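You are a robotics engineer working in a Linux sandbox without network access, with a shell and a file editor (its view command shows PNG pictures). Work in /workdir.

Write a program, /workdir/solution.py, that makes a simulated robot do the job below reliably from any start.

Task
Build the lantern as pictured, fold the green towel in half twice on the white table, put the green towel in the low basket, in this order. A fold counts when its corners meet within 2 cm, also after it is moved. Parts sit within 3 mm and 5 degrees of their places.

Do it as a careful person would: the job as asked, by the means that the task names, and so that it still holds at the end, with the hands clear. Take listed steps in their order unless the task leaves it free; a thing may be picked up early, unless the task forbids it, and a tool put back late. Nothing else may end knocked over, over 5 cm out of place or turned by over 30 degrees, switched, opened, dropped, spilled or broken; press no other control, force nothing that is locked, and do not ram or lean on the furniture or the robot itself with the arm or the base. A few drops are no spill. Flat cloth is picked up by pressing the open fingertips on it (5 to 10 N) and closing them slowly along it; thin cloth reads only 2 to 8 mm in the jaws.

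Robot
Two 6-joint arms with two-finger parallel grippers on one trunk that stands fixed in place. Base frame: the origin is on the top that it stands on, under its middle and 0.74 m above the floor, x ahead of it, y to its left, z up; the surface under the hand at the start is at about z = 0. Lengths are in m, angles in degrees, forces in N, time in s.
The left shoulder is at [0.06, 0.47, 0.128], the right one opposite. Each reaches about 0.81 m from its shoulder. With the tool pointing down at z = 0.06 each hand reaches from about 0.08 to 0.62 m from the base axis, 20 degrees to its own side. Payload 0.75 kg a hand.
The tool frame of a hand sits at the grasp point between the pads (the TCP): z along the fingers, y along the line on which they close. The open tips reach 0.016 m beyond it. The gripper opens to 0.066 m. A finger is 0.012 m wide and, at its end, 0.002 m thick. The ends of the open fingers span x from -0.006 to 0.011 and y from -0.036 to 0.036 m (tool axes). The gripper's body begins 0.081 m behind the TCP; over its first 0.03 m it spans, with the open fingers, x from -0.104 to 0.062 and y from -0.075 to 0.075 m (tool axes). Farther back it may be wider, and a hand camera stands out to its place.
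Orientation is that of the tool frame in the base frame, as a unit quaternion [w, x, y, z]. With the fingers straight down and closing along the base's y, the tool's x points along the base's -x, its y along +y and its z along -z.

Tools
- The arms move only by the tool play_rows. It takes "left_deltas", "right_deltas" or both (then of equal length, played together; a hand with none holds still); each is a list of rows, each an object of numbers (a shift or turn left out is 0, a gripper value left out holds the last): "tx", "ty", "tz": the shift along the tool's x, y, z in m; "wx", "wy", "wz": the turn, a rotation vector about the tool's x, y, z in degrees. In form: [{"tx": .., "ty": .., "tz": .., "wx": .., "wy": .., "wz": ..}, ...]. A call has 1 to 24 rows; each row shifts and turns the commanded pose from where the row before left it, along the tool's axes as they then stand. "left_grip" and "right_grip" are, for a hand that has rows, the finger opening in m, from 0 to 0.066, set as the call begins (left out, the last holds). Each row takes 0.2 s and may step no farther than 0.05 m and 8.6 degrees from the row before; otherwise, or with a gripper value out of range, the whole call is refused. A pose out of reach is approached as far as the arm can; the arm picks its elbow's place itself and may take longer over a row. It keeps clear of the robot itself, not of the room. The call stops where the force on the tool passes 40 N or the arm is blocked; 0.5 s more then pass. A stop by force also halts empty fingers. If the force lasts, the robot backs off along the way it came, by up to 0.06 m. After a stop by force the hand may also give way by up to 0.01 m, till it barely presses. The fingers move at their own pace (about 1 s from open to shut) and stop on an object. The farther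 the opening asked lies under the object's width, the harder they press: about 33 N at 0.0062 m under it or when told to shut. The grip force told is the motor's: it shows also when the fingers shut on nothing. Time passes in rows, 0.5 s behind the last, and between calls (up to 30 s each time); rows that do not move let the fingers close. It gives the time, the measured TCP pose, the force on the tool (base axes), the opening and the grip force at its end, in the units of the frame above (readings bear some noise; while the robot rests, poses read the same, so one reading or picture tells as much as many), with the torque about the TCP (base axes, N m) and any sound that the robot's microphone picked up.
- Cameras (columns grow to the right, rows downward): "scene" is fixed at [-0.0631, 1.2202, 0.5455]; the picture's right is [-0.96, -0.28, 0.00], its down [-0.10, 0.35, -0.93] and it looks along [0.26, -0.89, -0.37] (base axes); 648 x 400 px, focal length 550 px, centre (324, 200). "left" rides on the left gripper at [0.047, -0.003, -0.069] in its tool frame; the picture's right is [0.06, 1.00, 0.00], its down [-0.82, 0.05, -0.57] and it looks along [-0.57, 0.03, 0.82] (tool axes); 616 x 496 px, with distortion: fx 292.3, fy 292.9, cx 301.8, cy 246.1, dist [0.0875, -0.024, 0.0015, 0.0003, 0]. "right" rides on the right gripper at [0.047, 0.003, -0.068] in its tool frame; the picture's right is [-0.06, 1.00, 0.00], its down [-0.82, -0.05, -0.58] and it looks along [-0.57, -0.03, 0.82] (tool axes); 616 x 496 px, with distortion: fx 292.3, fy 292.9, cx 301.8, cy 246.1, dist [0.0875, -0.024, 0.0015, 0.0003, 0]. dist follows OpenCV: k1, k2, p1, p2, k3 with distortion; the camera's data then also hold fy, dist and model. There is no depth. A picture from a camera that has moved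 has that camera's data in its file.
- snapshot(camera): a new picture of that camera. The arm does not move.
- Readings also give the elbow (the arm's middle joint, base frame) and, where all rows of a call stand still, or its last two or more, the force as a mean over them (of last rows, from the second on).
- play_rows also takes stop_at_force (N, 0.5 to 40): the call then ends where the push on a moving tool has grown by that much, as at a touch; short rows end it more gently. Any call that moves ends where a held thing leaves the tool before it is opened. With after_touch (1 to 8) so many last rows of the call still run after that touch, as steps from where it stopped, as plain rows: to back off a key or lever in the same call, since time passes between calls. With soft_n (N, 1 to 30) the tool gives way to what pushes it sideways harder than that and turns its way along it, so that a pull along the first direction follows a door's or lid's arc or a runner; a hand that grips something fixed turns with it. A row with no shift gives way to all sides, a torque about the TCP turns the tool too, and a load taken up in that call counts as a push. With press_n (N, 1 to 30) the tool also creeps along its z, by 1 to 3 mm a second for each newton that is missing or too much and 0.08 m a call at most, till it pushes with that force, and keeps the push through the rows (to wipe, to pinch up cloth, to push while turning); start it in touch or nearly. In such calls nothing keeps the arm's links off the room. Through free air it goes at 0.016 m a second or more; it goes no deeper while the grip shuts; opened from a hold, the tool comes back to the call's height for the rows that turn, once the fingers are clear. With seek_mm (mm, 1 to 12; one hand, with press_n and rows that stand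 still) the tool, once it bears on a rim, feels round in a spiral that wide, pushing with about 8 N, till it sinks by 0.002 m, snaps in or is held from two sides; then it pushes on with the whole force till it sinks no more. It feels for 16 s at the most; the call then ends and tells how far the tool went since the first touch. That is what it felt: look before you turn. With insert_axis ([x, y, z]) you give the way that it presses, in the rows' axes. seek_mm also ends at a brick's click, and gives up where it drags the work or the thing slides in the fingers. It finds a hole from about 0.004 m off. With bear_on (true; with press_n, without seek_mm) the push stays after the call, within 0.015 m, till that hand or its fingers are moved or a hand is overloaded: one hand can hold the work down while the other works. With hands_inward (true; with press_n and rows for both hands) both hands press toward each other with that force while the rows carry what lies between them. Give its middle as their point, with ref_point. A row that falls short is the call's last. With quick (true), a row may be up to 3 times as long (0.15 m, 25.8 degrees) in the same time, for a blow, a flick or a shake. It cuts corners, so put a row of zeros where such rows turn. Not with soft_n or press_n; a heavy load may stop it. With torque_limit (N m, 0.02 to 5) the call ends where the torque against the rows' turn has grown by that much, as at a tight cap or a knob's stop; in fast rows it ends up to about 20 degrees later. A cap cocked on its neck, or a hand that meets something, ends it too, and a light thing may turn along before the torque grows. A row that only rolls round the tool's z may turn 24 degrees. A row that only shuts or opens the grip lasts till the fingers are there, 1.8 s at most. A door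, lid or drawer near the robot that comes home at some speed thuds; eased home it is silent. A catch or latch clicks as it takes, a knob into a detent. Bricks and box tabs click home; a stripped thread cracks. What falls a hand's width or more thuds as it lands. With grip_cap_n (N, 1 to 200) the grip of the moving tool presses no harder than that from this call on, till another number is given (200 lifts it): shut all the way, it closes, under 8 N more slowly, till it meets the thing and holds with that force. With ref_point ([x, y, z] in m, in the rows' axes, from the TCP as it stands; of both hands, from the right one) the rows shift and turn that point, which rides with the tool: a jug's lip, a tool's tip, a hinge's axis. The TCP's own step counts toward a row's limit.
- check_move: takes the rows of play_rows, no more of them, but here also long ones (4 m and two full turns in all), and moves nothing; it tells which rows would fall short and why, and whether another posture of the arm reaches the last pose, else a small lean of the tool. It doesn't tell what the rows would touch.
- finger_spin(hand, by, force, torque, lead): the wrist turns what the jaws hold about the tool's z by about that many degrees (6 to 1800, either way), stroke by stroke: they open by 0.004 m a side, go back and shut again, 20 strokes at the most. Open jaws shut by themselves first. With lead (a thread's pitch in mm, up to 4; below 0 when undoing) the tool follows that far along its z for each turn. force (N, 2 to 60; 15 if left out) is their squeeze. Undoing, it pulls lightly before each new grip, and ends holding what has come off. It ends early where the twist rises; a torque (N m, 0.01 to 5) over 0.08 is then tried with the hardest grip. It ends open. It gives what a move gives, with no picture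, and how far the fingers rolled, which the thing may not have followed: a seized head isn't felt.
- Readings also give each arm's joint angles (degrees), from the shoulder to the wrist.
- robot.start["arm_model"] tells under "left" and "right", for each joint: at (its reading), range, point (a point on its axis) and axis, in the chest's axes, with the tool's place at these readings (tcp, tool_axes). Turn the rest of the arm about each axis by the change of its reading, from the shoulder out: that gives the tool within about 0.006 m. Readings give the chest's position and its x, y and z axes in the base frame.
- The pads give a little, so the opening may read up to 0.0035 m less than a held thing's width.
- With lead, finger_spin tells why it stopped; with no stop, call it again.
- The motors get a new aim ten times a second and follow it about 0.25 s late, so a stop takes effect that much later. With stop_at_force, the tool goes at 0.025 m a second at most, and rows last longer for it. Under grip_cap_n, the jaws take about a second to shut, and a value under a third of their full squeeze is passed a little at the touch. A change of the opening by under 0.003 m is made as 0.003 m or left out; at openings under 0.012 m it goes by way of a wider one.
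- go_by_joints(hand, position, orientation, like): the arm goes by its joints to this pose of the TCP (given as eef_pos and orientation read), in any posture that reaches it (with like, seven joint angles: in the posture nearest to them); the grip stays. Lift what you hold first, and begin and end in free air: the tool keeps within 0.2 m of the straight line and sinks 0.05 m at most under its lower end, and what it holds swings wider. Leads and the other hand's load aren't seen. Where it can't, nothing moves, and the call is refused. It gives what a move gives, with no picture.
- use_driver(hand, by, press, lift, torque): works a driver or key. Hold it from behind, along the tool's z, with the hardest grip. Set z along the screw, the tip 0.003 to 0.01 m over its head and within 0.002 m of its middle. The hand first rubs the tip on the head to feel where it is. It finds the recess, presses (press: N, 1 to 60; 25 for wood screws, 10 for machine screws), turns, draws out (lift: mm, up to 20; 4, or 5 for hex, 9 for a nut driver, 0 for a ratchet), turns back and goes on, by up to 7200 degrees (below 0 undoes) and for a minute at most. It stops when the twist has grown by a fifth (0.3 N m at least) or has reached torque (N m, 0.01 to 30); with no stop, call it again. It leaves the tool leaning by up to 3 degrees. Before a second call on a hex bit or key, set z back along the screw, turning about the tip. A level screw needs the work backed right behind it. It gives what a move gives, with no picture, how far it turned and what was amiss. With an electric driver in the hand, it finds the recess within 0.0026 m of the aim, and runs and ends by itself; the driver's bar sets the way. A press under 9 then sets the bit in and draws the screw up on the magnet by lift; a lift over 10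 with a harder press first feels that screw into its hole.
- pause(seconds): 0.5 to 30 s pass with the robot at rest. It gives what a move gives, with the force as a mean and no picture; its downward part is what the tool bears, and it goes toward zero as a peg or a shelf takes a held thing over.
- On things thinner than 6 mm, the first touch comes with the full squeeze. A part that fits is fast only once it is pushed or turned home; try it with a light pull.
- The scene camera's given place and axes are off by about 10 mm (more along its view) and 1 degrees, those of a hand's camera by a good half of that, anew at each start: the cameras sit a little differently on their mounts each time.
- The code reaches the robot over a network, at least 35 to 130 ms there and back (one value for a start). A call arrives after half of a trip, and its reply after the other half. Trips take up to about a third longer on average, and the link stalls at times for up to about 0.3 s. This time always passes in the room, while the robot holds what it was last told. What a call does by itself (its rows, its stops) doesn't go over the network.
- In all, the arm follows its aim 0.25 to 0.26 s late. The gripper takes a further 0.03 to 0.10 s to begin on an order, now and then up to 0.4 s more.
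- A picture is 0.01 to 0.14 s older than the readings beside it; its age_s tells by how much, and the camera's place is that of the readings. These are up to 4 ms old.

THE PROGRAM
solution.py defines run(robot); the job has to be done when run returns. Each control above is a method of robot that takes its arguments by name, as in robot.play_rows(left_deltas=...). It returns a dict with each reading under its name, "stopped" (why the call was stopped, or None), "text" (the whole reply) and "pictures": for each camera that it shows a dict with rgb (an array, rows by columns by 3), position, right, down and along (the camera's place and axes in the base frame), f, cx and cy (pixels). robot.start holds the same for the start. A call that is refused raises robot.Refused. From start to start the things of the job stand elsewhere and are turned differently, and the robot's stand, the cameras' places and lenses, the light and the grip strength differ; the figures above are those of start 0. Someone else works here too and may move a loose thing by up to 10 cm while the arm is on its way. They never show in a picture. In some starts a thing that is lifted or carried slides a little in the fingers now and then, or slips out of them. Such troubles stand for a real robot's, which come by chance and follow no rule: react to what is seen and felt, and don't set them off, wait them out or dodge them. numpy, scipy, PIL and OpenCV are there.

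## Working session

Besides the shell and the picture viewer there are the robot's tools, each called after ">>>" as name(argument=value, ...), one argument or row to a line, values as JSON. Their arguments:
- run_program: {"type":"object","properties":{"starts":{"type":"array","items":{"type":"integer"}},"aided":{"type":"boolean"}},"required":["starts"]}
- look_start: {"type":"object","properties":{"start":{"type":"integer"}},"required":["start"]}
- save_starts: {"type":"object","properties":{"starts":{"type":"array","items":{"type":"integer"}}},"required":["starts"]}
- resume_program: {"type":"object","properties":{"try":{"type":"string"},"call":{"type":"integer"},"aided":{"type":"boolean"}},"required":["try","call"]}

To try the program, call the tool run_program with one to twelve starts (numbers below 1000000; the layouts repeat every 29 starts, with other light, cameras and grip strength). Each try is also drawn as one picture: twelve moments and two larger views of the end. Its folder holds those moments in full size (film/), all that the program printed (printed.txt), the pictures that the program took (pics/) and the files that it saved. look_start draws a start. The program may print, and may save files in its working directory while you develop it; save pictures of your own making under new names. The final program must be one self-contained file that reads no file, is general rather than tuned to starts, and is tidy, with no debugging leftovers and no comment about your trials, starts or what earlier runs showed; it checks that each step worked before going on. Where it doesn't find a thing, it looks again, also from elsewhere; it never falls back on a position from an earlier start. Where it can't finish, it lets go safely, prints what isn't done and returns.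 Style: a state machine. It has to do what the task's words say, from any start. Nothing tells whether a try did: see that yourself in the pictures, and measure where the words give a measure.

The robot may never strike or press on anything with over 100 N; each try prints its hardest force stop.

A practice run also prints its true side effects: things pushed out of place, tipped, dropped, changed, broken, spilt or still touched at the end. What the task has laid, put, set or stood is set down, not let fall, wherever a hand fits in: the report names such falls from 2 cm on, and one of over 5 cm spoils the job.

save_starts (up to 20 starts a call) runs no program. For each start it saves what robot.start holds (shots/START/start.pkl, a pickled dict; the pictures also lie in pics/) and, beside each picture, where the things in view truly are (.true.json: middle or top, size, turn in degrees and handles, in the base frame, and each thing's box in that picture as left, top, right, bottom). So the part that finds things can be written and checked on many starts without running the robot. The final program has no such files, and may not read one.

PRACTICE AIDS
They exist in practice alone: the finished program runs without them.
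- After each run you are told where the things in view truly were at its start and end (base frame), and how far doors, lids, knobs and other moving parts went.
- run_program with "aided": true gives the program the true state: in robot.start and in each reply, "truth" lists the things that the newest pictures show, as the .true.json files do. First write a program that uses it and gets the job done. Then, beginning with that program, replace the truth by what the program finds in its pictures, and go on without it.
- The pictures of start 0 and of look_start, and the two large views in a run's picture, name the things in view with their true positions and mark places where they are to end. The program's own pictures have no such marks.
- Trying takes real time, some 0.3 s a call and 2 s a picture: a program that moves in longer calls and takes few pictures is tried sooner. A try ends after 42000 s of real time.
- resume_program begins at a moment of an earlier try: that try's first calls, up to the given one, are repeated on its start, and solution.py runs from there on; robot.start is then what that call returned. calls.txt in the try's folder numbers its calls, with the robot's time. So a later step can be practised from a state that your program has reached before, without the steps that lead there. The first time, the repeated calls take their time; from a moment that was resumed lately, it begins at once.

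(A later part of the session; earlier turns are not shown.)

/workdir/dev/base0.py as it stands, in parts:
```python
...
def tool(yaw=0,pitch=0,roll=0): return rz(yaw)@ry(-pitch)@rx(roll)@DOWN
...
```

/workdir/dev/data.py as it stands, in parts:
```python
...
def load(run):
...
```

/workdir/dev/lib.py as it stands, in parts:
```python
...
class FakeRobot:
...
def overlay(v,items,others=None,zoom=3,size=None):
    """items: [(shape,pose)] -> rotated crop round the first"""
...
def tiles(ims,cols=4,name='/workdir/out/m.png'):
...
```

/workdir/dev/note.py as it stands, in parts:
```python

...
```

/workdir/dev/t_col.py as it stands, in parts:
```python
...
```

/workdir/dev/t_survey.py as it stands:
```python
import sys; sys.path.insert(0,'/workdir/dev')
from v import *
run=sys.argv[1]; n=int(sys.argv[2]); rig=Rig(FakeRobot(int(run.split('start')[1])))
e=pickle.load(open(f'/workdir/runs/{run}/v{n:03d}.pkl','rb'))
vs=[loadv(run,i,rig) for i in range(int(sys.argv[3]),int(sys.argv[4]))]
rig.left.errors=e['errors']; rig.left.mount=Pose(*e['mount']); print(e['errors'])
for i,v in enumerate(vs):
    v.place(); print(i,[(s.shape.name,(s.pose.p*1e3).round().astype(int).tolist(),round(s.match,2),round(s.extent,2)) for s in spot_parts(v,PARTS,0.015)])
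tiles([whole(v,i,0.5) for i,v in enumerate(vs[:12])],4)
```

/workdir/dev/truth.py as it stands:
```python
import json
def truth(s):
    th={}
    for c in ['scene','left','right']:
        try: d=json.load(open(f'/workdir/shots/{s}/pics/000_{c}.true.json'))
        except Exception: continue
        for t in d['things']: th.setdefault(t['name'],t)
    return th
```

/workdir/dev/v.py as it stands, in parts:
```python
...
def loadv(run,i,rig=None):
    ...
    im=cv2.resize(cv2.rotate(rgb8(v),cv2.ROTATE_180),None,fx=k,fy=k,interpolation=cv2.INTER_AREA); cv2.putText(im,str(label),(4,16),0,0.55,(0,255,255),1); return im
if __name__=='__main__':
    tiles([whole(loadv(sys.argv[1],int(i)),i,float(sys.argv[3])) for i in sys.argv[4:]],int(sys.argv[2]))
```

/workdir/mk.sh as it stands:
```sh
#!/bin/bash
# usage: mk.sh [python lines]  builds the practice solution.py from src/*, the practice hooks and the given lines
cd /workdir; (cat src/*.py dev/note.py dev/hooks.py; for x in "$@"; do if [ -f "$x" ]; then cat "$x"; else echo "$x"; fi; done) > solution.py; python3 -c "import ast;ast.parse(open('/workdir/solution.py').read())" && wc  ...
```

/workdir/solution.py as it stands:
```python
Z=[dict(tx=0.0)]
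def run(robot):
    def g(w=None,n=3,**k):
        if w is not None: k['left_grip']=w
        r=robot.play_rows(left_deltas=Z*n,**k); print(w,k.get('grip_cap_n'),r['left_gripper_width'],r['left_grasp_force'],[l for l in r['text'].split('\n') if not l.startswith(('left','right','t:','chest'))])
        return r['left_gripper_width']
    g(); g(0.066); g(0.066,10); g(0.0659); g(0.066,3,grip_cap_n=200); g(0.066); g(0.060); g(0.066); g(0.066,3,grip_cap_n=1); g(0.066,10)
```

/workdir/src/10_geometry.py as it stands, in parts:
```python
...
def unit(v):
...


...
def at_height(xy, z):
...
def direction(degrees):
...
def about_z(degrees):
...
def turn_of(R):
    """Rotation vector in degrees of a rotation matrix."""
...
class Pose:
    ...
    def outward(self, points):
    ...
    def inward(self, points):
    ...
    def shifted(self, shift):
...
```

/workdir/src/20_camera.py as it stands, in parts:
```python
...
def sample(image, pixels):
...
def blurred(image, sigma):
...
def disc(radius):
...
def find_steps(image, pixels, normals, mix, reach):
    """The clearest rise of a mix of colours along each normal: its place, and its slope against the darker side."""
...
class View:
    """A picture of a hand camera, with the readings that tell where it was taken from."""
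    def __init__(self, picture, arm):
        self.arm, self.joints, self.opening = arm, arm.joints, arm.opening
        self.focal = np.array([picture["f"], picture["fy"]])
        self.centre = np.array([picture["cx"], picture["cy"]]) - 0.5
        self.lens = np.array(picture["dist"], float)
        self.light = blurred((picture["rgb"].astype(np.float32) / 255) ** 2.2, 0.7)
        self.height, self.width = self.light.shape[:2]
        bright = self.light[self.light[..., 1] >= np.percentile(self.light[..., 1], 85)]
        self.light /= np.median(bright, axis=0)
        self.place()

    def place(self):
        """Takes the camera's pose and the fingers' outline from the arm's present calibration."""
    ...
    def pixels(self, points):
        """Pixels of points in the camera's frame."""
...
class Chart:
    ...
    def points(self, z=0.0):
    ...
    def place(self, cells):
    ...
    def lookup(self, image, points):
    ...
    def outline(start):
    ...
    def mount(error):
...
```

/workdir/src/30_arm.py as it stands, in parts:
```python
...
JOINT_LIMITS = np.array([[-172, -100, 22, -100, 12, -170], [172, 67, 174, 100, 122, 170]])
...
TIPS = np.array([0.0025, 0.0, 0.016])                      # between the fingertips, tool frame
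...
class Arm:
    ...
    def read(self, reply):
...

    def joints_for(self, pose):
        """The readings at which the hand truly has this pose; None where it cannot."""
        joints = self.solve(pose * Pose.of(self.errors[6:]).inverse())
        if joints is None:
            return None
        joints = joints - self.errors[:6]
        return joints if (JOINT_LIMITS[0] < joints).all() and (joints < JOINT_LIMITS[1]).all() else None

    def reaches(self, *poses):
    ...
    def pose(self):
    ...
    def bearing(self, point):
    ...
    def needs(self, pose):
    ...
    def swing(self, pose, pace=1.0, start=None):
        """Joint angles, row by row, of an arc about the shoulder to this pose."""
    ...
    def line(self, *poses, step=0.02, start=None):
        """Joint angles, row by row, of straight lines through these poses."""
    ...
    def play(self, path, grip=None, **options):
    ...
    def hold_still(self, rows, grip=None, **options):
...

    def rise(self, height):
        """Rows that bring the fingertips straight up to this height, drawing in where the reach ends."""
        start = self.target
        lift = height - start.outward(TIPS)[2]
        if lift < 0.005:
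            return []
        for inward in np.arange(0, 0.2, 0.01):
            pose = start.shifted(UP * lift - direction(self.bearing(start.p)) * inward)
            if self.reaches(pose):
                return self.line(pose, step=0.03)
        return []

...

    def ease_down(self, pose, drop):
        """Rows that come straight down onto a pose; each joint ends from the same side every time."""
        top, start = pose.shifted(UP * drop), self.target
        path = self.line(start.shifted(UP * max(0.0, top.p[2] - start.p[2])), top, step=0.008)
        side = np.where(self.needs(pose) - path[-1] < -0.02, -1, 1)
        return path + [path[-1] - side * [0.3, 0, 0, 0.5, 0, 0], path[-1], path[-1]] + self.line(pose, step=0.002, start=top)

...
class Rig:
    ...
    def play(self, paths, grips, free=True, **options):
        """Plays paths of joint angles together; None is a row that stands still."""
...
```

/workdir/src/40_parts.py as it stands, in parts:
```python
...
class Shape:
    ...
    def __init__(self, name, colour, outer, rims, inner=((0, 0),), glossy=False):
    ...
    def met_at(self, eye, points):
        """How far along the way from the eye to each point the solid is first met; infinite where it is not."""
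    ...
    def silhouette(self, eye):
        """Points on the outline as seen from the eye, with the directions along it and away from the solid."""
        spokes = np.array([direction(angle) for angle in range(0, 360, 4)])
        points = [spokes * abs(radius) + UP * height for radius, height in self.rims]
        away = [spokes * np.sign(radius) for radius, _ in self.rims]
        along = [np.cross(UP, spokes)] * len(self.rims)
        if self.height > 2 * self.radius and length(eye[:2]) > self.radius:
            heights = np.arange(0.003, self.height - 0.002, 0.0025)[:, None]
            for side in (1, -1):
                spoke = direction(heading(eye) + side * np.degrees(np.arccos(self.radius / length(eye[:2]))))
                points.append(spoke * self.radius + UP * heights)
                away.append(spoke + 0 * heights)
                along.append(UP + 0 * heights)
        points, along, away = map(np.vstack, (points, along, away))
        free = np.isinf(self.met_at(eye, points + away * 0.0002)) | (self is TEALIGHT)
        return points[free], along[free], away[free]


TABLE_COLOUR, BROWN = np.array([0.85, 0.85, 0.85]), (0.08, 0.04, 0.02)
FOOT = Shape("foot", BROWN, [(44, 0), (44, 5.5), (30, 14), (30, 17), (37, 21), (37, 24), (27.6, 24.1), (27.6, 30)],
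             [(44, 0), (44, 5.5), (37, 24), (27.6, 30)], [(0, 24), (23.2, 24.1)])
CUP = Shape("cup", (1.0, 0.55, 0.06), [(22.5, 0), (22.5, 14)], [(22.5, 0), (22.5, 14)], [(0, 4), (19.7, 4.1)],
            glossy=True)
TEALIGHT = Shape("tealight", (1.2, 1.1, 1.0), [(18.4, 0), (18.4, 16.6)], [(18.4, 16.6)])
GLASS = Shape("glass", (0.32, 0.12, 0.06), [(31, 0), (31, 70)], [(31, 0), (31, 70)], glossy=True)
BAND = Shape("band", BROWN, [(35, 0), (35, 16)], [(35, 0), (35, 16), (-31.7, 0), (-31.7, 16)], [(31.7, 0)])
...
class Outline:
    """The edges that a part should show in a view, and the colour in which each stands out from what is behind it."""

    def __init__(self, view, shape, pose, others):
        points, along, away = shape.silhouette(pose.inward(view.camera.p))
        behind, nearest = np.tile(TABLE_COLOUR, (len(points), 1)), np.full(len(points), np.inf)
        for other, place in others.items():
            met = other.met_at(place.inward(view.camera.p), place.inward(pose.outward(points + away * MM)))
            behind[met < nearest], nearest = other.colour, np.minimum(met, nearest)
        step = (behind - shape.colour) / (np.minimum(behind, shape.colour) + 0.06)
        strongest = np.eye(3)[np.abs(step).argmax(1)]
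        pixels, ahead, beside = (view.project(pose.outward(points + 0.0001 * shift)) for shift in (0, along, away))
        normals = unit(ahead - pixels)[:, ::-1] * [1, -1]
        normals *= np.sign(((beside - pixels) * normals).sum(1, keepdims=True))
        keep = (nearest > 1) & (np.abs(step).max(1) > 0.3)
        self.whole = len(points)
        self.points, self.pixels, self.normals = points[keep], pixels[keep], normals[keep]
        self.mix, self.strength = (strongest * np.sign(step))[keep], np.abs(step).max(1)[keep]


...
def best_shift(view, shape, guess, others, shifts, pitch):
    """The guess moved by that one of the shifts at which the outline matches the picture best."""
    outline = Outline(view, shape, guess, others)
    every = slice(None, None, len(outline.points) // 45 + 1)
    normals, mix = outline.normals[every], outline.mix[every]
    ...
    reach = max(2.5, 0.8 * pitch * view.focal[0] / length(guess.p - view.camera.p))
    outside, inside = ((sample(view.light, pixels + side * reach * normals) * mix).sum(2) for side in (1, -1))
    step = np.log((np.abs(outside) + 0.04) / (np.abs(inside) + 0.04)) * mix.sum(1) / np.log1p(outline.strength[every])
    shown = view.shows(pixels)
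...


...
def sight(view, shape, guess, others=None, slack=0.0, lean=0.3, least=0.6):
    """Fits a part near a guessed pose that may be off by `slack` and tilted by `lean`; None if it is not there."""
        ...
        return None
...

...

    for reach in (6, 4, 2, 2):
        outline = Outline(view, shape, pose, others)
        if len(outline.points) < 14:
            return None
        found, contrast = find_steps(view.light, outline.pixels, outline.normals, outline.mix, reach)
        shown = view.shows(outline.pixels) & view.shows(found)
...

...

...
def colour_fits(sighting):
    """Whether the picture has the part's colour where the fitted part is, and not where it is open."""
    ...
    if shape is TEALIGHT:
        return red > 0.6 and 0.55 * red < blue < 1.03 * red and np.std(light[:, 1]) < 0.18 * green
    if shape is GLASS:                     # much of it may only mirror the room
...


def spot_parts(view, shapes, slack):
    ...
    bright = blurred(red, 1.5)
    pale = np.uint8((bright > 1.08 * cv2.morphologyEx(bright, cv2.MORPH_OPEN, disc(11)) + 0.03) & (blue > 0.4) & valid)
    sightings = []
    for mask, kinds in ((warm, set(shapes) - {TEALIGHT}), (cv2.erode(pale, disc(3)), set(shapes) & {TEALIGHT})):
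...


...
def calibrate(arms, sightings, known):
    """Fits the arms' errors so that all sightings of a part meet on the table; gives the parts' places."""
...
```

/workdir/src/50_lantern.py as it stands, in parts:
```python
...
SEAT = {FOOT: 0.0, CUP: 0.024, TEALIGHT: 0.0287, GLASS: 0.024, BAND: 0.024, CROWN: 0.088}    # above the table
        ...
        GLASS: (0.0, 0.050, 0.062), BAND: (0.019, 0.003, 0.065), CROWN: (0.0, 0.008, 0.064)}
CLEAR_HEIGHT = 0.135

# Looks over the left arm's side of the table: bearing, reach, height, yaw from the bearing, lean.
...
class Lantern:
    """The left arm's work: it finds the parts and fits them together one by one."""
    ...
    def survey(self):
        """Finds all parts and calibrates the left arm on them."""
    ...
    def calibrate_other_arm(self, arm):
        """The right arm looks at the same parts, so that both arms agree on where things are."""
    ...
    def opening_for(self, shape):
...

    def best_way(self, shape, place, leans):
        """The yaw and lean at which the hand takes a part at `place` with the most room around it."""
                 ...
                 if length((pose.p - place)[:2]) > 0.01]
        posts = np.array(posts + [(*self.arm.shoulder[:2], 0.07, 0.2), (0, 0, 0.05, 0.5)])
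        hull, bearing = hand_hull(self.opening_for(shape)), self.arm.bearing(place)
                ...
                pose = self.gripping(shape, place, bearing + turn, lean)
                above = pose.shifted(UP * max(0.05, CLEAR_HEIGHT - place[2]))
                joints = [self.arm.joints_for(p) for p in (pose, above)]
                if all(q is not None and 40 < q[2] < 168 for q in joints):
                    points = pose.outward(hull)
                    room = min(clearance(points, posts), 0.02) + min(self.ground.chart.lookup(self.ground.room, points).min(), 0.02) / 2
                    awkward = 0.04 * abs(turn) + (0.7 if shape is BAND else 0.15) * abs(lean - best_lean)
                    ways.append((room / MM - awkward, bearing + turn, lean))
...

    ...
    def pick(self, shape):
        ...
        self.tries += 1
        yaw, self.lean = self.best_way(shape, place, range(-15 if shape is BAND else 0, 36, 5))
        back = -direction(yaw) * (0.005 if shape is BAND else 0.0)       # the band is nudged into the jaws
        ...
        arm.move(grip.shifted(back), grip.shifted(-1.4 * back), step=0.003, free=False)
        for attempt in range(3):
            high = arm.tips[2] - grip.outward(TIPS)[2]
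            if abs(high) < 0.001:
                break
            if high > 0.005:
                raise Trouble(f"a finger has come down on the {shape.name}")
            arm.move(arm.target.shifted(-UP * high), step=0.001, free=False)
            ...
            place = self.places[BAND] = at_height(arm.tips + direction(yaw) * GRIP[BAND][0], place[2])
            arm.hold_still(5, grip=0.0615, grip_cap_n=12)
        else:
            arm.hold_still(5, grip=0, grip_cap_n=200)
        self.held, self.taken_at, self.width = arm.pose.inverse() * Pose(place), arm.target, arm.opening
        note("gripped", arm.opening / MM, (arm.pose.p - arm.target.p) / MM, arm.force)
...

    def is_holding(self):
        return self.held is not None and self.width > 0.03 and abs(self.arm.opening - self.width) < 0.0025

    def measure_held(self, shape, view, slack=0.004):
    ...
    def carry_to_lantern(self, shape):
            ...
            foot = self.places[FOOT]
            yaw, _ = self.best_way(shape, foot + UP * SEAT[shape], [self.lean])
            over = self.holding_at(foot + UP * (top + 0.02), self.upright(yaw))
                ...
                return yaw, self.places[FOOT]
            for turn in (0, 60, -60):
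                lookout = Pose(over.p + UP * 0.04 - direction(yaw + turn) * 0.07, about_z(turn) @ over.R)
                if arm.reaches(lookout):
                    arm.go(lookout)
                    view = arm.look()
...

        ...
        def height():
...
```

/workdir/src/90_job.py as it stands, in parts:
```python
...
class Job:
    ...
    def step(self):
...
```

```bash
cd /workdir && cat > dev/t_tea.py <<'EOF'
import sys; sys.path.insert(0,'/workdir/dev')
from v import *
rows=[[],[],[]]
for run,i in [('029_start105',30),('029_start105',31),('029_start105',33),('029_start105',39),('029_start105',41),('029_start104',29),('023',33),('023',35)]:
    v=loadv(run,i); c=v.pixels(v.arm.mount.inward(np.array([[0.003,0,0.022]])))[0]
    L=cv2.rotate(cv2.getRectSubPix(v.light,(170,170),tuple(map(float,c))),cv2.ROTATE_180)
    rows[0].append((np.clip(L*0.8,0,1)**(1/2.2)*255).astype(np.uint8)[...,::-1])
    B=blurred(L,0.8)
    rows[1].append(cv2.cvtColor(np.clip(100+600*np.log((B[...,0]+0.03)/(B[...,2]+0.03)),0,255).astype(np.uint8),cv2.COLOR_GRAY2BGR))
    g=np.log(L.mean(2)+0.05); e=np.hypot(cv2.Sobel(g,5,1,0),cv2.Sobel(g,5,0,1))
    rows[2].append(cv2.cvtColor(np.clip(e*500,0,255).astype(np.uint8),cv2.COLOR_GRAY2BGR))
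cv2.imwrite('out/m.png',np.vstack([np.hstack(r) for r in rows]))
EOF
python3 dev/t_tea.py
```

```text
(no output)
```

View /workdir/out/m.png

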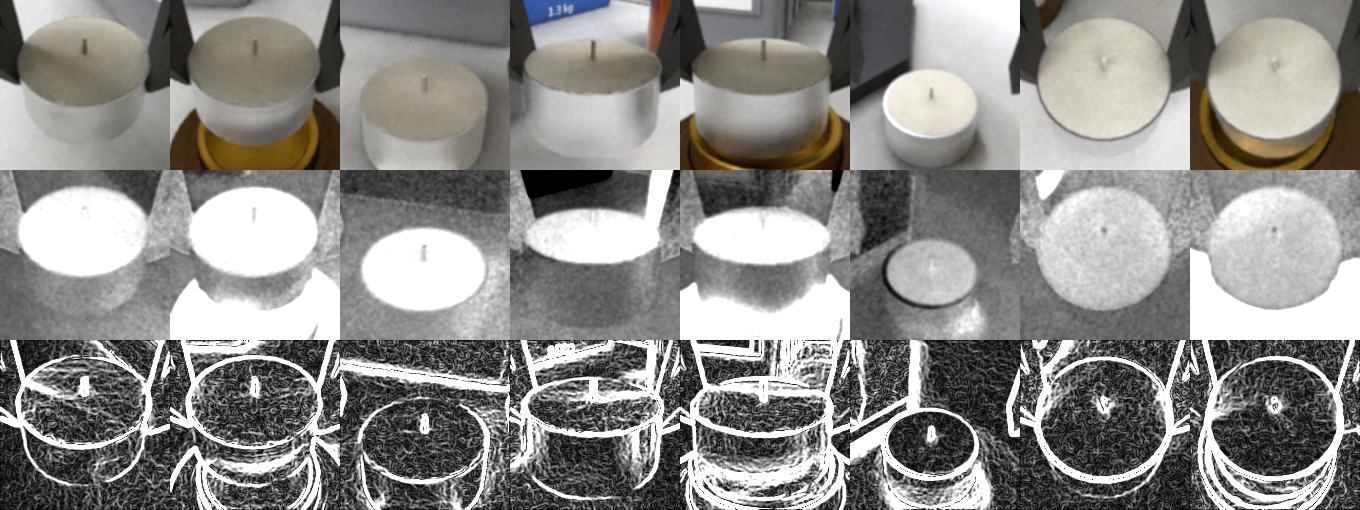

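```bash
cd /workdir && python3 - <<'EOF'
p='src/20_camera.py'; s=open(p).read()
s=s.replace('''        self.light /= np.median(bright, axis=0)
''','''        self.light /= np.median(bright, axis=0)
        coolness = np.clip(blurred((self.light[..., 2] + 0.03) / (self.light[..., 0] + 0.03), 0.7), 0.6, 1.05) ** 3
        self.channels = np.dstack([self.light, coolness])
''')
open(p,'w').write(s)
p='src/40_parts.py'; s=open(p).read()
s=s.replace('''        free = np.isinf(self.met_at(eye, points + away * 0.0002)) | (self is TEALIGHT)
        return points[free], along[free], away[free]
''','''        free = np.isinf(self.met_at(eye, points + away * 0.0002))
        keep = free | (self is TEALIGHT)           # its wax also stands out against its own metal side
        return points[keep], along[keep], away[keep], free[keep]
''')
s=s.replace('''TABLE_COLOUR, BROWN = np.array([0.85, 0.85, 0.85]), (0.08, 0.04, 0.02)''','''# Colours are red, green, blue and coolness; the last tells the pale wax from the white table.
TABLE_COLOUR, BROWN = np.array([0.85, 0.85, 0.85, 1.0]), (0.08, 0.04, 0.02, 1.0)''')
s=s.replace("(1.0, 0.55, 0.06)","(1.0, 0.55, 0.06, 1.0)").replace("(0.32, 0.12, 0.06)","(0.32, 0.12, 0.06, 1.0)").replace("(1.2, 1.1, 1.0), [(18.4, 0), (18.4, 16.6)], [(18.4, 16.6)]","(1.0, 0.95, 0.85, 0.6), [(18.4, 0), (18.4, 16.6)], [(18.2, 16.6)]")
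s=s.replace("points, along, away = shape.silhouette(","points, along, away, free = shape.silhouette(")
s=s.replace("behind[met < nearest], nearest =","behind[free & (met < nearest)], nearest =")
s=s.replace("strongest = np.eye(3)[","strongest = np.eye(4)[")
s=s.replace("((sample(view.light, pixels + side * reach","((sample(view.channels, pixels + side * reach").replace("find_steps(view.light, outline","find_steps(view.channels, outline")
open(p,'w').write(s)
EOF
cat > dev/t_tea2.py <<'EOF'
import sys; sys.path.insert(0,'/workdir/dev')
from v import *
ims=[]
for run,i,g in [('029_start105',28,(472,512,0)),('029_start105',29,(472,512,0)),('029_start105',30,None),('029_start105',31,None),('029_start105',33,(473,514,0)),('029_start105',38,(474,512,0)),('029_start105',39,None),('029_start105',41,None),('029_start104',29,(171,383,3)),('023',31,(383,298,0)),('023',33,None),('023',35,None),('023',37,(410,428,28)),('028_start101',40,(210,40,0)),('028_start101',42,None),('028_start101',45,(391,438,28))]:
    v=loadv(run,i); guess=Pose(np.array(g)*MM) if g else Pose(v.tool.outward(TIPS)-UP*0.011)
    others={FOOT:Pose(guess.p-UP*0.0287),CUP:Pose(guess.p-UP*0.0047)} if g and g[2]>20 else {}
    s=sight(v,TEALIGHT,guess,others,0.004,lean=1.0,least=0.3)
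    print(run[-3:],i,(s.pose.p-guess.p)*1e3,s.pose.R[:2,2]*57.3,round(s.match,2),round(s.extent,2),colour_fits(s))
    ims.append(cv2.resize(overlay(v,[(TEALIGHT,s.pose)],others),(170,170),interpolation=cv2.INTER_AREA))
tiles(ims,8)
EOF
python3 dev/t_tea2.py; python3 dev/t_col.py 028_start101 028_start102 029_start105 029_start107| grep tea
```

```text
105 28 [-2.05 -2.42  4.88] [-0.88  0.06] 0.89 0.89 True
105 29 [-1.22 -1.25  2.3 ] [-0.95  0.38] 0.99 0.99 False
105 30 [0.42 0.35 2.3 ] [-0.83  0.02] 0.98 0.64 False
105 31 [0.44 0.16 2.22] [-1.63 -1.19] 0.98 0.64 False
105 33 [-0.9  -0.06  1.23] [-0.59 -0.28] 0.98 0.98 False
105 38 [-1.8   2.5   0.98] [-0.28 -0.16] 1.0 1.0 False
105 39 [-3.33  4.36  1.31] [0.49 0.43] 0.94 0.54 False
105 41 [-4.78 -0.59  1.23] [-1.69  0.11] 1.0 0.59 False
104 29 [ 0.57  2.97 -1.69] [-0.09 -0.73] 0.96 0.96 True
023 31 [-2.93  0.9   6.92] [0.35 0.16] 0.92 0.92 True
023 33 [-2.43  1.25  2.88] [-0.6  0.3] 0.94 0.68 True
023 35 [-1.25  0.01  0.88] [0.08 0.18] 0.86 0.61 True
101 tealight 0.98/1.1/1.1 0.83/1.1/1.2
102 tealight 1.24/1.0/1.1 1.02/1.1/1.1 0.91/1.1/1.1 1.28/1.0/1.1 1.11/1.0/1.1
105 tealight 0.93/1.1/1.1 1.01/1.0/1.1
107 tealight 1.09/1.0/1.1 0.84/1.1/1.1 0.96/1.1/1.1 1.17/1.0/1.1! 1.19/1.0/1.1Traceback (most recent call last):
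  File "/workdir/dev/t_tea2.py", line 8, in <module>
    print(run[-3:],i,(s.pose.p-guess.p)*1e3,s.pose.R[:2,2]*57.3,round(s.match,2),round(s.extent,2),colour_fits(s))
                      ^^^^^^
AttributeError: 'NoneType' object has no attribute 'pose'
```

View /workdir/out/m.png

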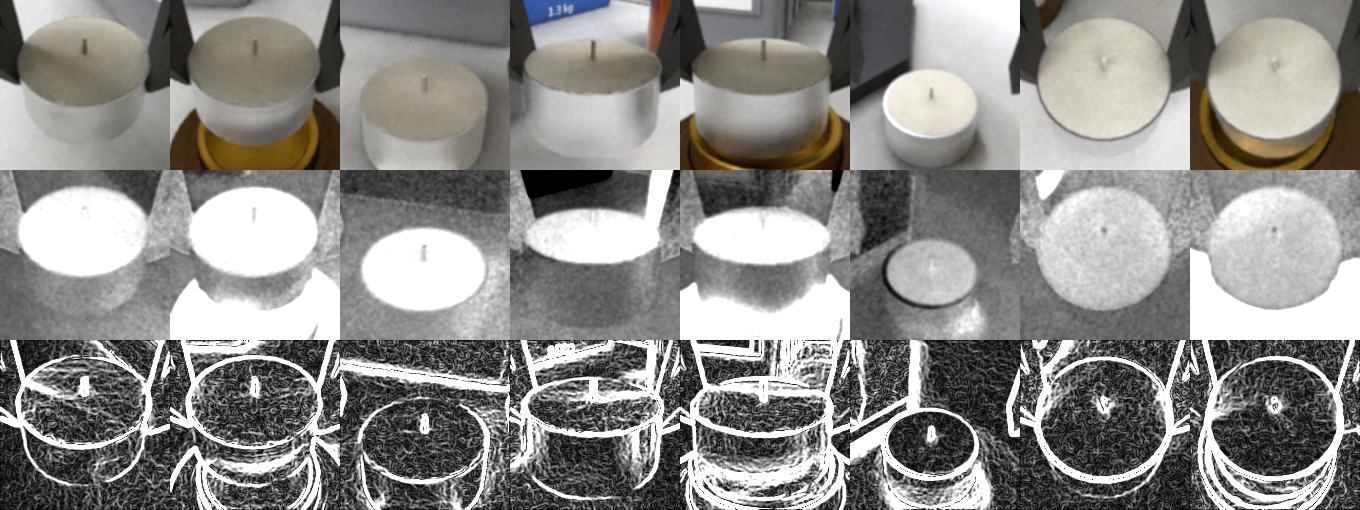

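```bash
cd /workdir && python3 - <<'EOF'
p='src/40_parts.py'; s=open(p).read()
s=s.replace("    def __init__(self, view, shape, pose, others):\n        points, along","    def __init__(self, view, shape, pose, others, close=False):\n        points, along")
s=s.replace("behind[free & (met < nearest)], nearest =","behind[met < nearest], nearest =")
s=s.replace('''        step = (behind - shape.colour) / (np.minimum(behind, shape.colour) + 0.06)
        strongest = np.eye(4)[np.abs(step).argmax(1)]
''','''        step = (behind - shape.colour) / (np.minimum(behind, shape.colour) + 0.06) * (free | np.isinf(nearest))[:, None]
''')
s=s.replace('''        keep = (nearest > 1) & (np.abs(step).max(1) > 0.3)
''','''        if close and shape is TEALIGHT:            # brightness gives a finer edge, but may rise or fall there
            outside, inside = (sample(view.light, pixels + side * 2.5 * normals)[:, 1] for side in (1, -1))
            clear = np.abs(outside - inside) > 0.12 * inside
            step[clear] = np.outer(np.sign(outside - inside), [0, 0.6, 0, 0])[clear]
        strongest = np.eye(4)[np.abs(step).argmax(1)]
        keep = (nearest > 1) & (np.abs(step).max(1) > 0.3)
''')
s=s.replace("        outline = Outline(view, shape, pose, others)\n        if len(outline.points) < 14:","        outline = Outline(view, shape, pose, others, close=reach == 2)\n        if len(outline.points) < 14:")
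s=s.replace("[(18.2, 16.6)]","[(18.4, 16.6)]")
s=s.replace("return red > 0.6 and 0.55 * red < blue < 1.03 * red and np.std(light[:, 1]) < 0.18 * green","return red > 0.2 and 0.55 * red < blue < red and np.std(light[:, 1]) < 0.3 * green")
s=s.replace('''    pale = np.uint8((bright > 1.08 * cv2.morphologyEx(bright, cv2.MORPH_OPEN, disc(11)) + 0.03) & (blue > 0.4) & valid)
''','''    waxy = (blurred(blue, 1.0) < 0.88 * blurred(red, 1.0)) & (blue > 0.65 * red) & (blue > 0.25)
    pale = np.uint8((waxy | (bright > 1.08 * cv2.morphologyEx(bright, cv2.MORPH_OPEN, disc(11)) + 0.03) & (blue > 0.4)) & valid)
''')
open(p,'w').write(s)
EOF
sed -i 's/^    print(run/    if s is None: print(run,i,None); continue\n    print(run/' dev/t_tea2.py; python3 dev/t_tea2.py; for r in 029_start105 029_start107; do python3 dev/t_survey.py $r 16 0 10 | sed 's/np.float64//g' | grep -o "^[0-9]* \|('tealight[^]]*]" | tr '\n' ' '; echo; done;  python3 dev/t_tea2.py >/dev/null
```

```text
105 28 [-0.53  0.23  0.14] [0.44 0.53] 0.99 0.99 True
105 29 [-0.95  0.03  1.01] [-1.03 -0.56] 0.83 0.83 True
105 30 [0.33 1.32 1.33] [-0.1  -0.34] 1.0 0.67 False
105 31 [0.71 0.2  1.98] [-1.61 -0.98] 1.0 0.64 True
105 33 [-1.32 -0.33  1.48] [-0.27  0.56] 0.86 0.86 True
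105 38 [-1.5   1.93  0.59] [-0.56 -0.5 ] 0.98 0.98 True
105 39 [-2.8   4.02  0.97] [0.65 0.4 ] 0.96 0.57 False
105 41 [-4.65 -0.53  0.78] [-0.73  0.27] 0.98 0.58 False
104 29 [-0.29  1.9  -0.8 ] [0.7  0.55] 0.89 0.89 True
023 31 [ 0.1  -0.36 -1.08] [-0.14  0.14] 1.0 1.0 True
023 33 [-2.24  1.28  1.59] [-0.01  0.18] 1.0 0.72 True
023 35 [-1.29  0.22 -0.01] [ 0.04 -0.06] 0.95 0.7 True
023 37 [-0.13 -0.03 -0.42] [0.08 0.11] 1.0 1.0 True
101 40 [0.44 0.18 0.29] [-0.06 -0.04] 1.0 1.0 True
101 42 [-0.35  0.7   3.62] [ 0.66 -0.1 ] 0.95 0.64 False
101 45 [0.51 0.43 0.41] [ 0.04 -0.13] 1.0 1.0 True
0  1  2  3  4  ('tealight', [476, 481, 7] 5  ('tealight', [474, 508, 7] 6  7  8  9  
0  ('tealight', [375, 328, 5] 1  2  3  ('tealight', [364, 303, -10] 4  5  6  7  8  9  
```

View /workdir/out/m.png

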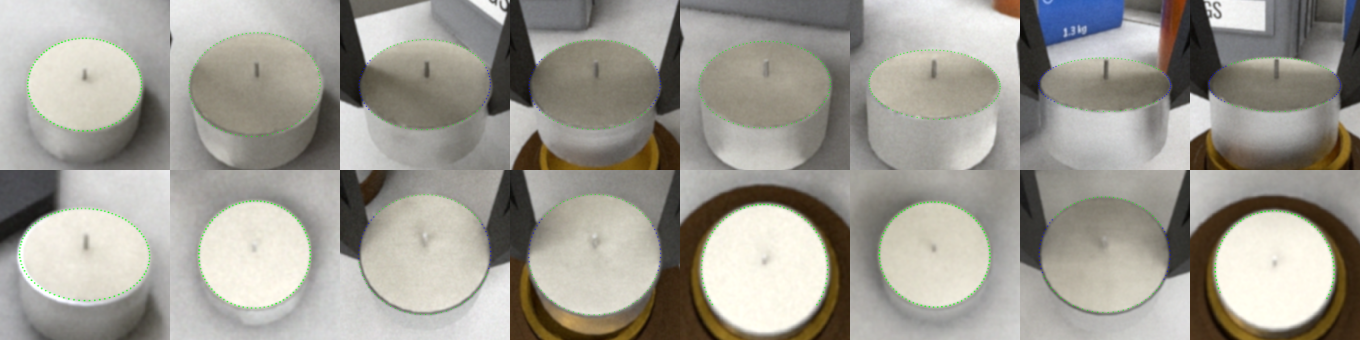

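```bash
cd /workdir && cat > dev/t_cal.py <<'EOF'
import sys; sys.path.insert(0,'/workdir/dev')
from v import *
from truth import truth
import os
np.set_printoptions(precision=1)
def replay(run):
    n=int(run.split('start')[1]); rig=Rig(FakeRobot(n))
    files=sorted(glob.glob(f'/workdir/runs/{run}/v*.pkl'))[:30]; ds=[pickle.load(open(f,'rb')) for f in files]
    last=max(i for i,d in enumerate(ds) if d['side']=='right'); ds=ds[:last+1]
    def mk(d):
        a=getattr(rig,d['side']); a.joints=d['joints']; a.opening=d['opening']; return View(d['pic'],a)
    L=[d for d in ds if d['side']=='left']; R=[d for d in ds if d['side']=='right']
    rig.left.mount=Pose(*L[0]['mount']); rig.right.mount=Pose(*R[0]['mount']); nom=rig.left.mount,rig.right.mount
    lan=Lantern(rig); it=iter(L)
    lan.look_around=lambda st:[mk(d) for d in [next(it,None) for _ in st] if d]
    lan.survey(); p1=dict(lan.places); ir=iter(R); rig.right.go=lambda *a:None; rig.right.look=lambda:mk(next(ir))
    rig.right.reaches=lambda *p,c=[0]:(c.__setitem__(0,c[0]+1),c[0]<=len(R))[1]
    _s=lan.sightings_in
    def keep(v,s): lan.S=_s(v,s); return lan.S
    lan.sightings_in=keep
    lan.calibrate_other_arm(rig.right)
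    return rig,lan,nom,truth(n%29)
if __name__=='__main__':
  for run in sys.argv[1:]:
    rig,lan,nom,th=replay(run)
    T={s:at_height(th['lantern '+s.name]['centre'],0) for s in PARTS if 'lantern '+s.name in th}
    e=np.array([(lan.places[s]-T[s])@about_z(rig.left.bearing(T[s])) for s in T])*1e3
    print(run,'n',len(lan.views),len(lan.S),sum(s.view.arm is rig.right for s in lan.S),'radial',e[:,0],'tang',e[:,1])
    for a,m in zip((rig.left,rig.right),nom): print('   ',a.errors,'mount',(a.mount.p-m.p)*1e3,turn_of(a.mount.R@m.R.T))
    calibrate([rig.left,rig.right],lan.S,T); print('   true',rig.left.errors,rig.right.errors)
EOF
python3 dev/t_cal.py 028_start100 029_start101 029_start102 028_start103 029_start104 029_start105 029_start106 029_start107
```

```text
028_start100 n 10 53 19 radial [ 1.9  3.6  3.   3.1  3.6 -0. ] tang [ 1.4  1.4  1.  -0.5 -0.4  2. ]
    [-1.5 -0.1  0.2  3.2 -1.4 -1.4  0.8 -0.3  0.9  0.   0.3 -0. ] mount [-5.6 -1.7 -0.2] [-0.3 -0.5  0.2]
    [-0.4  0.2 -0.1 -1.5  2.1 -1.   1.4  0.6  0.4 -0.   0.3 -0. ] mount [ 0.5 -2.7 -4.3] [1.1 0.3 0.6]
   true [-1.5 -0.2  0.6  3.1 -1.5 -1.6  1.4 -1.3 -0.  -0.   0.1 -0. ] [-0.2  0.3 -0.1 -1.5  2.1 -1.1  1.3  0.5  0.7  0.   0.3 -0. ]
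029_start101 n 20 69 24 radial [-6.2 -2.4 -1.5 -2.  -7.  -8. ] tang [-2.3 -5.  -3.7 -6.3 -2.3  1.2]
    [ 1.   0.3 -0.1 -1.4  2.5 -1.4  1.1 -0.5 -0.1  0.1  0.1 -0. ] mount [-1.2  1.2 -0.6] [-0.3  0.  -0.4]
    [ 0.8 -0.1  0.4 -0.7 -0.7 -2.9  1.7  0.3  0.  -0.  -0.4 -0. ] mount [ 7.5  5.4 -7.3] [ 0.1  0.5 -0. ]
   true [ 1.2  0.7 -1.  -1.2  2.8 -1.3  0.7 -0.6  1.4  0.1  0.1 -0. ] [ 0.3 -0.1  0.3 -0.6 -0.7 -2.8  1.2  0.4  0.  -0.1 -0.2 -0. ]
029_start102 n 10 59 29 radial [0.9 2.8 3.8 3.8 4.4 5.3] tang [ 3.4  1.9  0.9 -1.  -2.5 -2. ]
    [ 0.7  0.3 -0.5 -2.6 -0.3  2.1  0.8 -0.2 -0.1  0.1  0.1  0. ] mount [ 0.4 -2.  -2.3] [-0.8  0.1 -0.2]
    [-0.8 -0.4  0.3  1.1 -0.  -0.5  0.7 -0.3 -0.4 -0.3 -0.2 -0. ] mount [ 8.   0.8 -1.9] [ 0.7 -0.1  0.7]
   true [ 0.9 -0.   0.  -2.7 -0.4  2.1  2.3 -1.2 -1.5  0.  -0.   0. ] [-0.5 -0.5  0.4  1.1 -0.1 -0.6  0.5 -0.2  0.  -0.3 -0.1 -0. ]
028_start103 n 10 49 18 radial [ 1.9  1.3 -0.  -0.1  1.9] tang [2.8 1.2 2.8 0.9 0.6]
    [ 1.  -0.2  0.4 -1.8 -0.4  2.4  1.1 -0.4  0.3  0.1  0.1  0. ] mount [-1.4 -1.5  0. ] [-0.1  0.5  0.7]
    [ 0.5  0.1 -0.2 -0.2 -1.4 -0.9  1.2 -0.  -0.4 -0.1  0.  -0. ] mount [-0.6 -1.9  1.1] [-0.3 -0.2  0.7]
   true [ 0.6 -0.5  0.8 -1.7 -0.6  2.5  1.4 -0.2 -0.3  0.1  0.1  0. ] [ 0.5  0.1 -0.2 -0.1 -1.3 -0.7  2.   0.7 -1.1 -0.1 -0.  -0. ]
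029_start104 n 10 56 25 radial [3.2 0.8 0.5 1.  1.  1.3] tang [-3.4 -6.3 -3.9 -6.7 -4.7 -5.9]
    [ 1.3  0.1 -0.2 -5.   0.6 -2.8  1.5 -0.3 -0.   0.1 -0.  -0. ] mount [-1.1 -1.1 -5. ] [-0.3 -0.5 -0.5]
    [-0.4 -0.1  0.6 -0.2  1.3 -3.   2.4  1.2 -1.3 -0.2 -0.  -0. ] mount [-3.1  2.8 -8.5] [-0.1 -0.4 -0.1]
   true [ 2.1 -0.1  0.1 -5.   0.5 -2.8  1.6  0.3 -0.5  0.2  0.  -0. ] [-0.4 -0.1  0.5 -0.1  1.  -3.2  0.6  0.6  1.1 -0.2  0.3 -0. ]
029_start105 n 10 42 21 radial [-1.  -0.9 -1.6 -1.2 -1.5 -1.4] tang [-0.6  0.1  0.6  0.1  0.   0. ]
    [-0.4 -0.   0.3  1.2  0.2  0.3  0.7 -0.5 -0.1  0.1  0.   0. ] mount [-1.6 -3.4  7.9] [-0.1 -0.3 -0.1]
    [-0.8  0.  -0.2  2.2  1.3  0.7  0.5  0.3 -0.5 -0.1  0.1  0. ] mount [-1.2  2.8 -0.9] [ 0.3  0.3 -0.2]
   true [-0.5  0.2 -0.1  1.2  0.4  0.3  0.5 -0.2  0.3  0.1  0.   0. ] [-0.9  0.  -0.2  2.2  1.3  0.8  0.4  0.3 -0.3 -0.1  0.1  0. ]
029_start106 n 10 30 13 radial [0.1 3.2 3.4 2.6 2.6 2.8] tang [ 3.5 -2.9 -3.2 -1.4 -3.8  0.1]
    [-0.8  0.1  0.   1.7 -1.  -1.2  0.8 -0.6  0.2  0.1  0.  -0. ] mount [ 4.7  1.7 -6.8] [-0.1  0.7 -0.1]
    [-0.6 -0.1 -0.2  0.8  0.6  1.3  0.8  1.2 -0.1 -0.1 -0.   0. ] mount [-1.7  4.5  5.3] [ 0.5  0.4 -0.1]
   true [-0.3 -0.1  0.2  1.5 -0.9 -1.1  0.7 -1.3  0.   0.  -0.  -0. ] [-0.4 -0.1 -0.1  0.8  0.6  1.2  0.7  1.   0.  -0.1 -0.   0. ]
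029_start107 n 10 62 32 radial [12.2  9.3 11.4 10.8 11.7 10.7] tang [-1.1  2.9  0.3 -2.7 -3.4  0.8]
    [ 0.1  0.   0.2 -2.4 -3.8  0.5  1.2 -0.6  0.4 -0.   0.2  0. ] mount [-3.8 -3.5  2.4] [ 0.3  0.3 -0.5]
    [-0.2  0.2  0.2 -1.8 -1.  -3.6  1.3 -0.1 -0.8 -0.3 -0.  -0. ] mount [-3.8 -4.9  8.4] [0.2 0.7 0.7]
   true [ 0.1 -1.3  2.5 -2.3 -4.7  0.3  4.3 -2.  -2.1 -0.  -0.5  0. ] [ 0.6  0.3  0.1 -1.8 -1.  -3.5  0.9  0.4 -0.1 -0.2  0.  -0. ]
```

```bash
cd /workdir && cat > dev/t_cal2.py <<'EOF'
from t_cal import *
for run in sys.argv[1:]:
    rig,lan,nom,th=replay(run)
    T={s:at_height(th['lantern '+s.name]['centre'],0) for s in PARTS if 'lantern '+s.name in th}
    A=np.array([T[s] for s in T]); B=np.array([lan.places[s] for s in T])
    f=least_squares(lambda x:((A@about_z(x[2]).T+[x[0]*MM,x[1]*MM,0]-B)[:,:2]/MM).ravel(),np.zeros(3))
    res=lambda arm:np.median([np.linalg.norm(np.cross(unit(s.view.camera.inward(lan.places[s.shape]+UP*s.shape.height/2)),unit(s.in_camera.outward(UP*s.shape.height/2))))*1e3 for s in lan.S if s.view.arm is arm and (s.view.place() or 1)])
    print(run,f.x,'rest',np.abs(f.fun).max().round(1),'mrad',res(rig.left).round(1),res(rig.right).round(1),rig.left.shoulder*1e3,rig.right.shoulder*1e3)
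EOF
cd dev; python3 t_cal2.py 029_start101 029_start104 029_start107 029_start102
```

```text
029_start101 [-3.5 -2.6  0.7] rest 0.5 mrad 1.4 1.0 [ 60.2 470.  127.9] [  60.2 -470.   127.9]
029_start104 [-4.3 -2.5 -0.4] rest 0.6 mrad 1.0 1.6 [ 59.9 470.1 128. ] [  59.9 -469.9  128. ]
029_start107 [ 6.5 -0.9 -0.7] rest 0.5 mrad 1.1 1.6 [ 60.1 470.  128.2] [  60.1 -470.   128.2]
029_start102 [ 1.6 -0.2 -0.4] rest 1.0 mrad 0.8 1.4 [ 60.  470.  127.9] [  60.  -470.   127.9]
```

```bash
cd /workdir && python3 - <<'EOF'
p='src/30_arm.py'; s=open(p).read()
s=s.replace('''    def joints_for(self, pose):
''','''    def joints_for(self, pose, margin=0.0):
''').replace("(JOINT_LIMITS[0] < joints).all() and (joints < JOINT_LIMITS[1]).all()","(JOINT_LIMITS[0] + margin < joints).all() and (joints < JOINT_LIMITS[1] - margin).all()")
a=s.index('    def rise('); b=s.index('    def ease_down')
s=s[:a]+'''    def above(self, pose, height):
        """The pose with the fingertips raised to this height, drawn in where the reach ends."""
        lifted = pose.shifted(UP * max(0.0, height - pose.outward(TIPS)[2]))
        for inward in np.arange(0, 0.2, 0.01) if lifted.p[2] > pose.p[2] else []:
            drawn_in = lifted.shifted(-direction(self.bearing(pose.p)) * inward)
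            if self.reaches(drawn_in) and self.needs(drawn_in)[2] > 32:
                return drawn_in
        return pose

    def rise(self, height):
        """Rows that bring the fingertips up to this height."""
        start = self.target
        top = self.above(start, height)
        return self.line(top, step=0.03) if top.p[2] > start.p[2] + 0.005 else []

    def travel(self, pose, height, grip=None):
        """Goes to a pose with the fingertips at least this high on the way."""
        above = self.above(pose, height)
        path = self.rise(height)
        path += self.swing(above, start=path[-1] if path else None)
        if above.p[2] > pose.p[2]:
            path += self.line(pose, step=0.025, start=above)
        return self.play(path, grip)

'''+s[b:]
open(p,'w').write(s)

p='src/50_lantern.py'; s=open(p).read()
s=s.replace("posts = np.array(posts + [(*self.arm.shoulder[:2], 0.07, 0.2), (0, 0, 0.05, 0.5)])",
"base = self.arm.shoulder[:2]\n        posts = np.array(posts + [(*base, 0.11, 0.012), (*base, 0.06, 0.2), (0, 0, 0.05, 0.5)])")
s=s.replace('''                above = pose.shifted(UP * max(0.05, CLEAR_HEIGHT - place[2]))
                joints = [self.arm.joints_for(p) for p in (pose, above)]
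                if all(q is not None and 40 < q[2] < 168 for q in joints):
''','''                joints = [self.arm.joints_for(p, margin=5) for p in (pose, pose.shifted(UP * headroom))]
                if all(q is not None and q[2] > 36 for q in joints):
''')
s=s.replace("    def best_way(self, shape, place, leans):","    def best_way(self, shape, place, leans, headroom=0.06):")
s=s.replace("awkward = 0.04 * abs(turn) + (0.7 if shape is BAND else 0.15) * abs(lean - best_lean)","awkward = 0.04 * abs(turn) + (0.7 if shape is BAND else 0.3 if lean < 0 else 0.2) * abs(lean - best_lean)")
s=s.replace("range(-15 if shape is BAND else 0, 36, 5))","range(-20, 36, 5))")
s=s.replace("yaw, _ = self.best_way(shape, foot + UP * SEAT[shape], [self.lean])","yaw, _ = self.best_way(shape, foot + UP * SEAT[shape], [self.lean], top + 0.03 - SEAT[shape])")
s=s.replace('''            arm.hold_still(5, grip=0.0615, grip_cap_n=12)
        else:
            arm.hold_still(5, grip=0, grip_cap_n=200)
''','''        arm.hold_still(5, grip=BAND_SQUEEZE if shape is BAND else 0)
''')
s=s.replace("CLEAR_HEIGHT = 0.135\n","BAND_SQUEEZE = 0.0626                                      # a harder grip would shoot it out of the jaws\nCLEAR_HEIGHT = 0.135\n")
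s=s.replace('''        return self.held is not None and self.width > 0.03 and abs(self.arm.opening - self.width) < 0.0025
''','''        least = BAND_SQUEEZE + 0.0006 if self.width > BAND_SQUEEZE + 0.0015 else max(0.03, self.width - 0.003)
        return self.held is not None and least < self.arm.opening < self.width + 0.002
''')
s=s.replace('''        for attempt in range(3):
            arm.hold_still(3, grip=self.opening_for(shape))
            if arm.opening > self.opening_for(shape) - (0.0005 if shape is BAND else 0.002):
                break
''','''        for attempt in range(3):
            arm.hold_still(3, grip=self.opening_for(shape))
            if arm.opening > self.opening_for(shape) - (0.0005 if shape is BAND else 0.003):
                break
            arm.hold_still(2, grip=arm.opening - 0.005)        # the gripper ignores an order that changes too little
''')
s=s.replace('''            for turn in (0, 60, -60):
                lookout = Pose(over.p + UP * 0.04 - direction(yaw + turn) * 0.07, about_z(turn) @ over.R)
                if arm.reaches(lookout):
''','''            for back, aside in ((0.07, 0), (0.05, 0.09), (0.05, -0.09), (0.14, 0.05), (0.14, -0.05)):
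                lookout = over.shifted(about_z(yaw) @ [-back, aside, 0.05])
                if arm.reaches(lookout) and self.ground.chart.lookup(self.ground.room, lookout.p[None]) > 0.08:
''')
open(p,'w').write(s)
EOF
grep -n "is_holding" src/*.py | head -3; ./mk.sh
```

```text
src/50_lantern.py:244:    def is_holding(self):
src/50_lantern.py:250:        if not found or not self.is_holding():
src/50_lantern.py:298:        if self.is_holding() and length(arm.target.p - self.taken_at.p) > 0.003:
1323 solution.py
```

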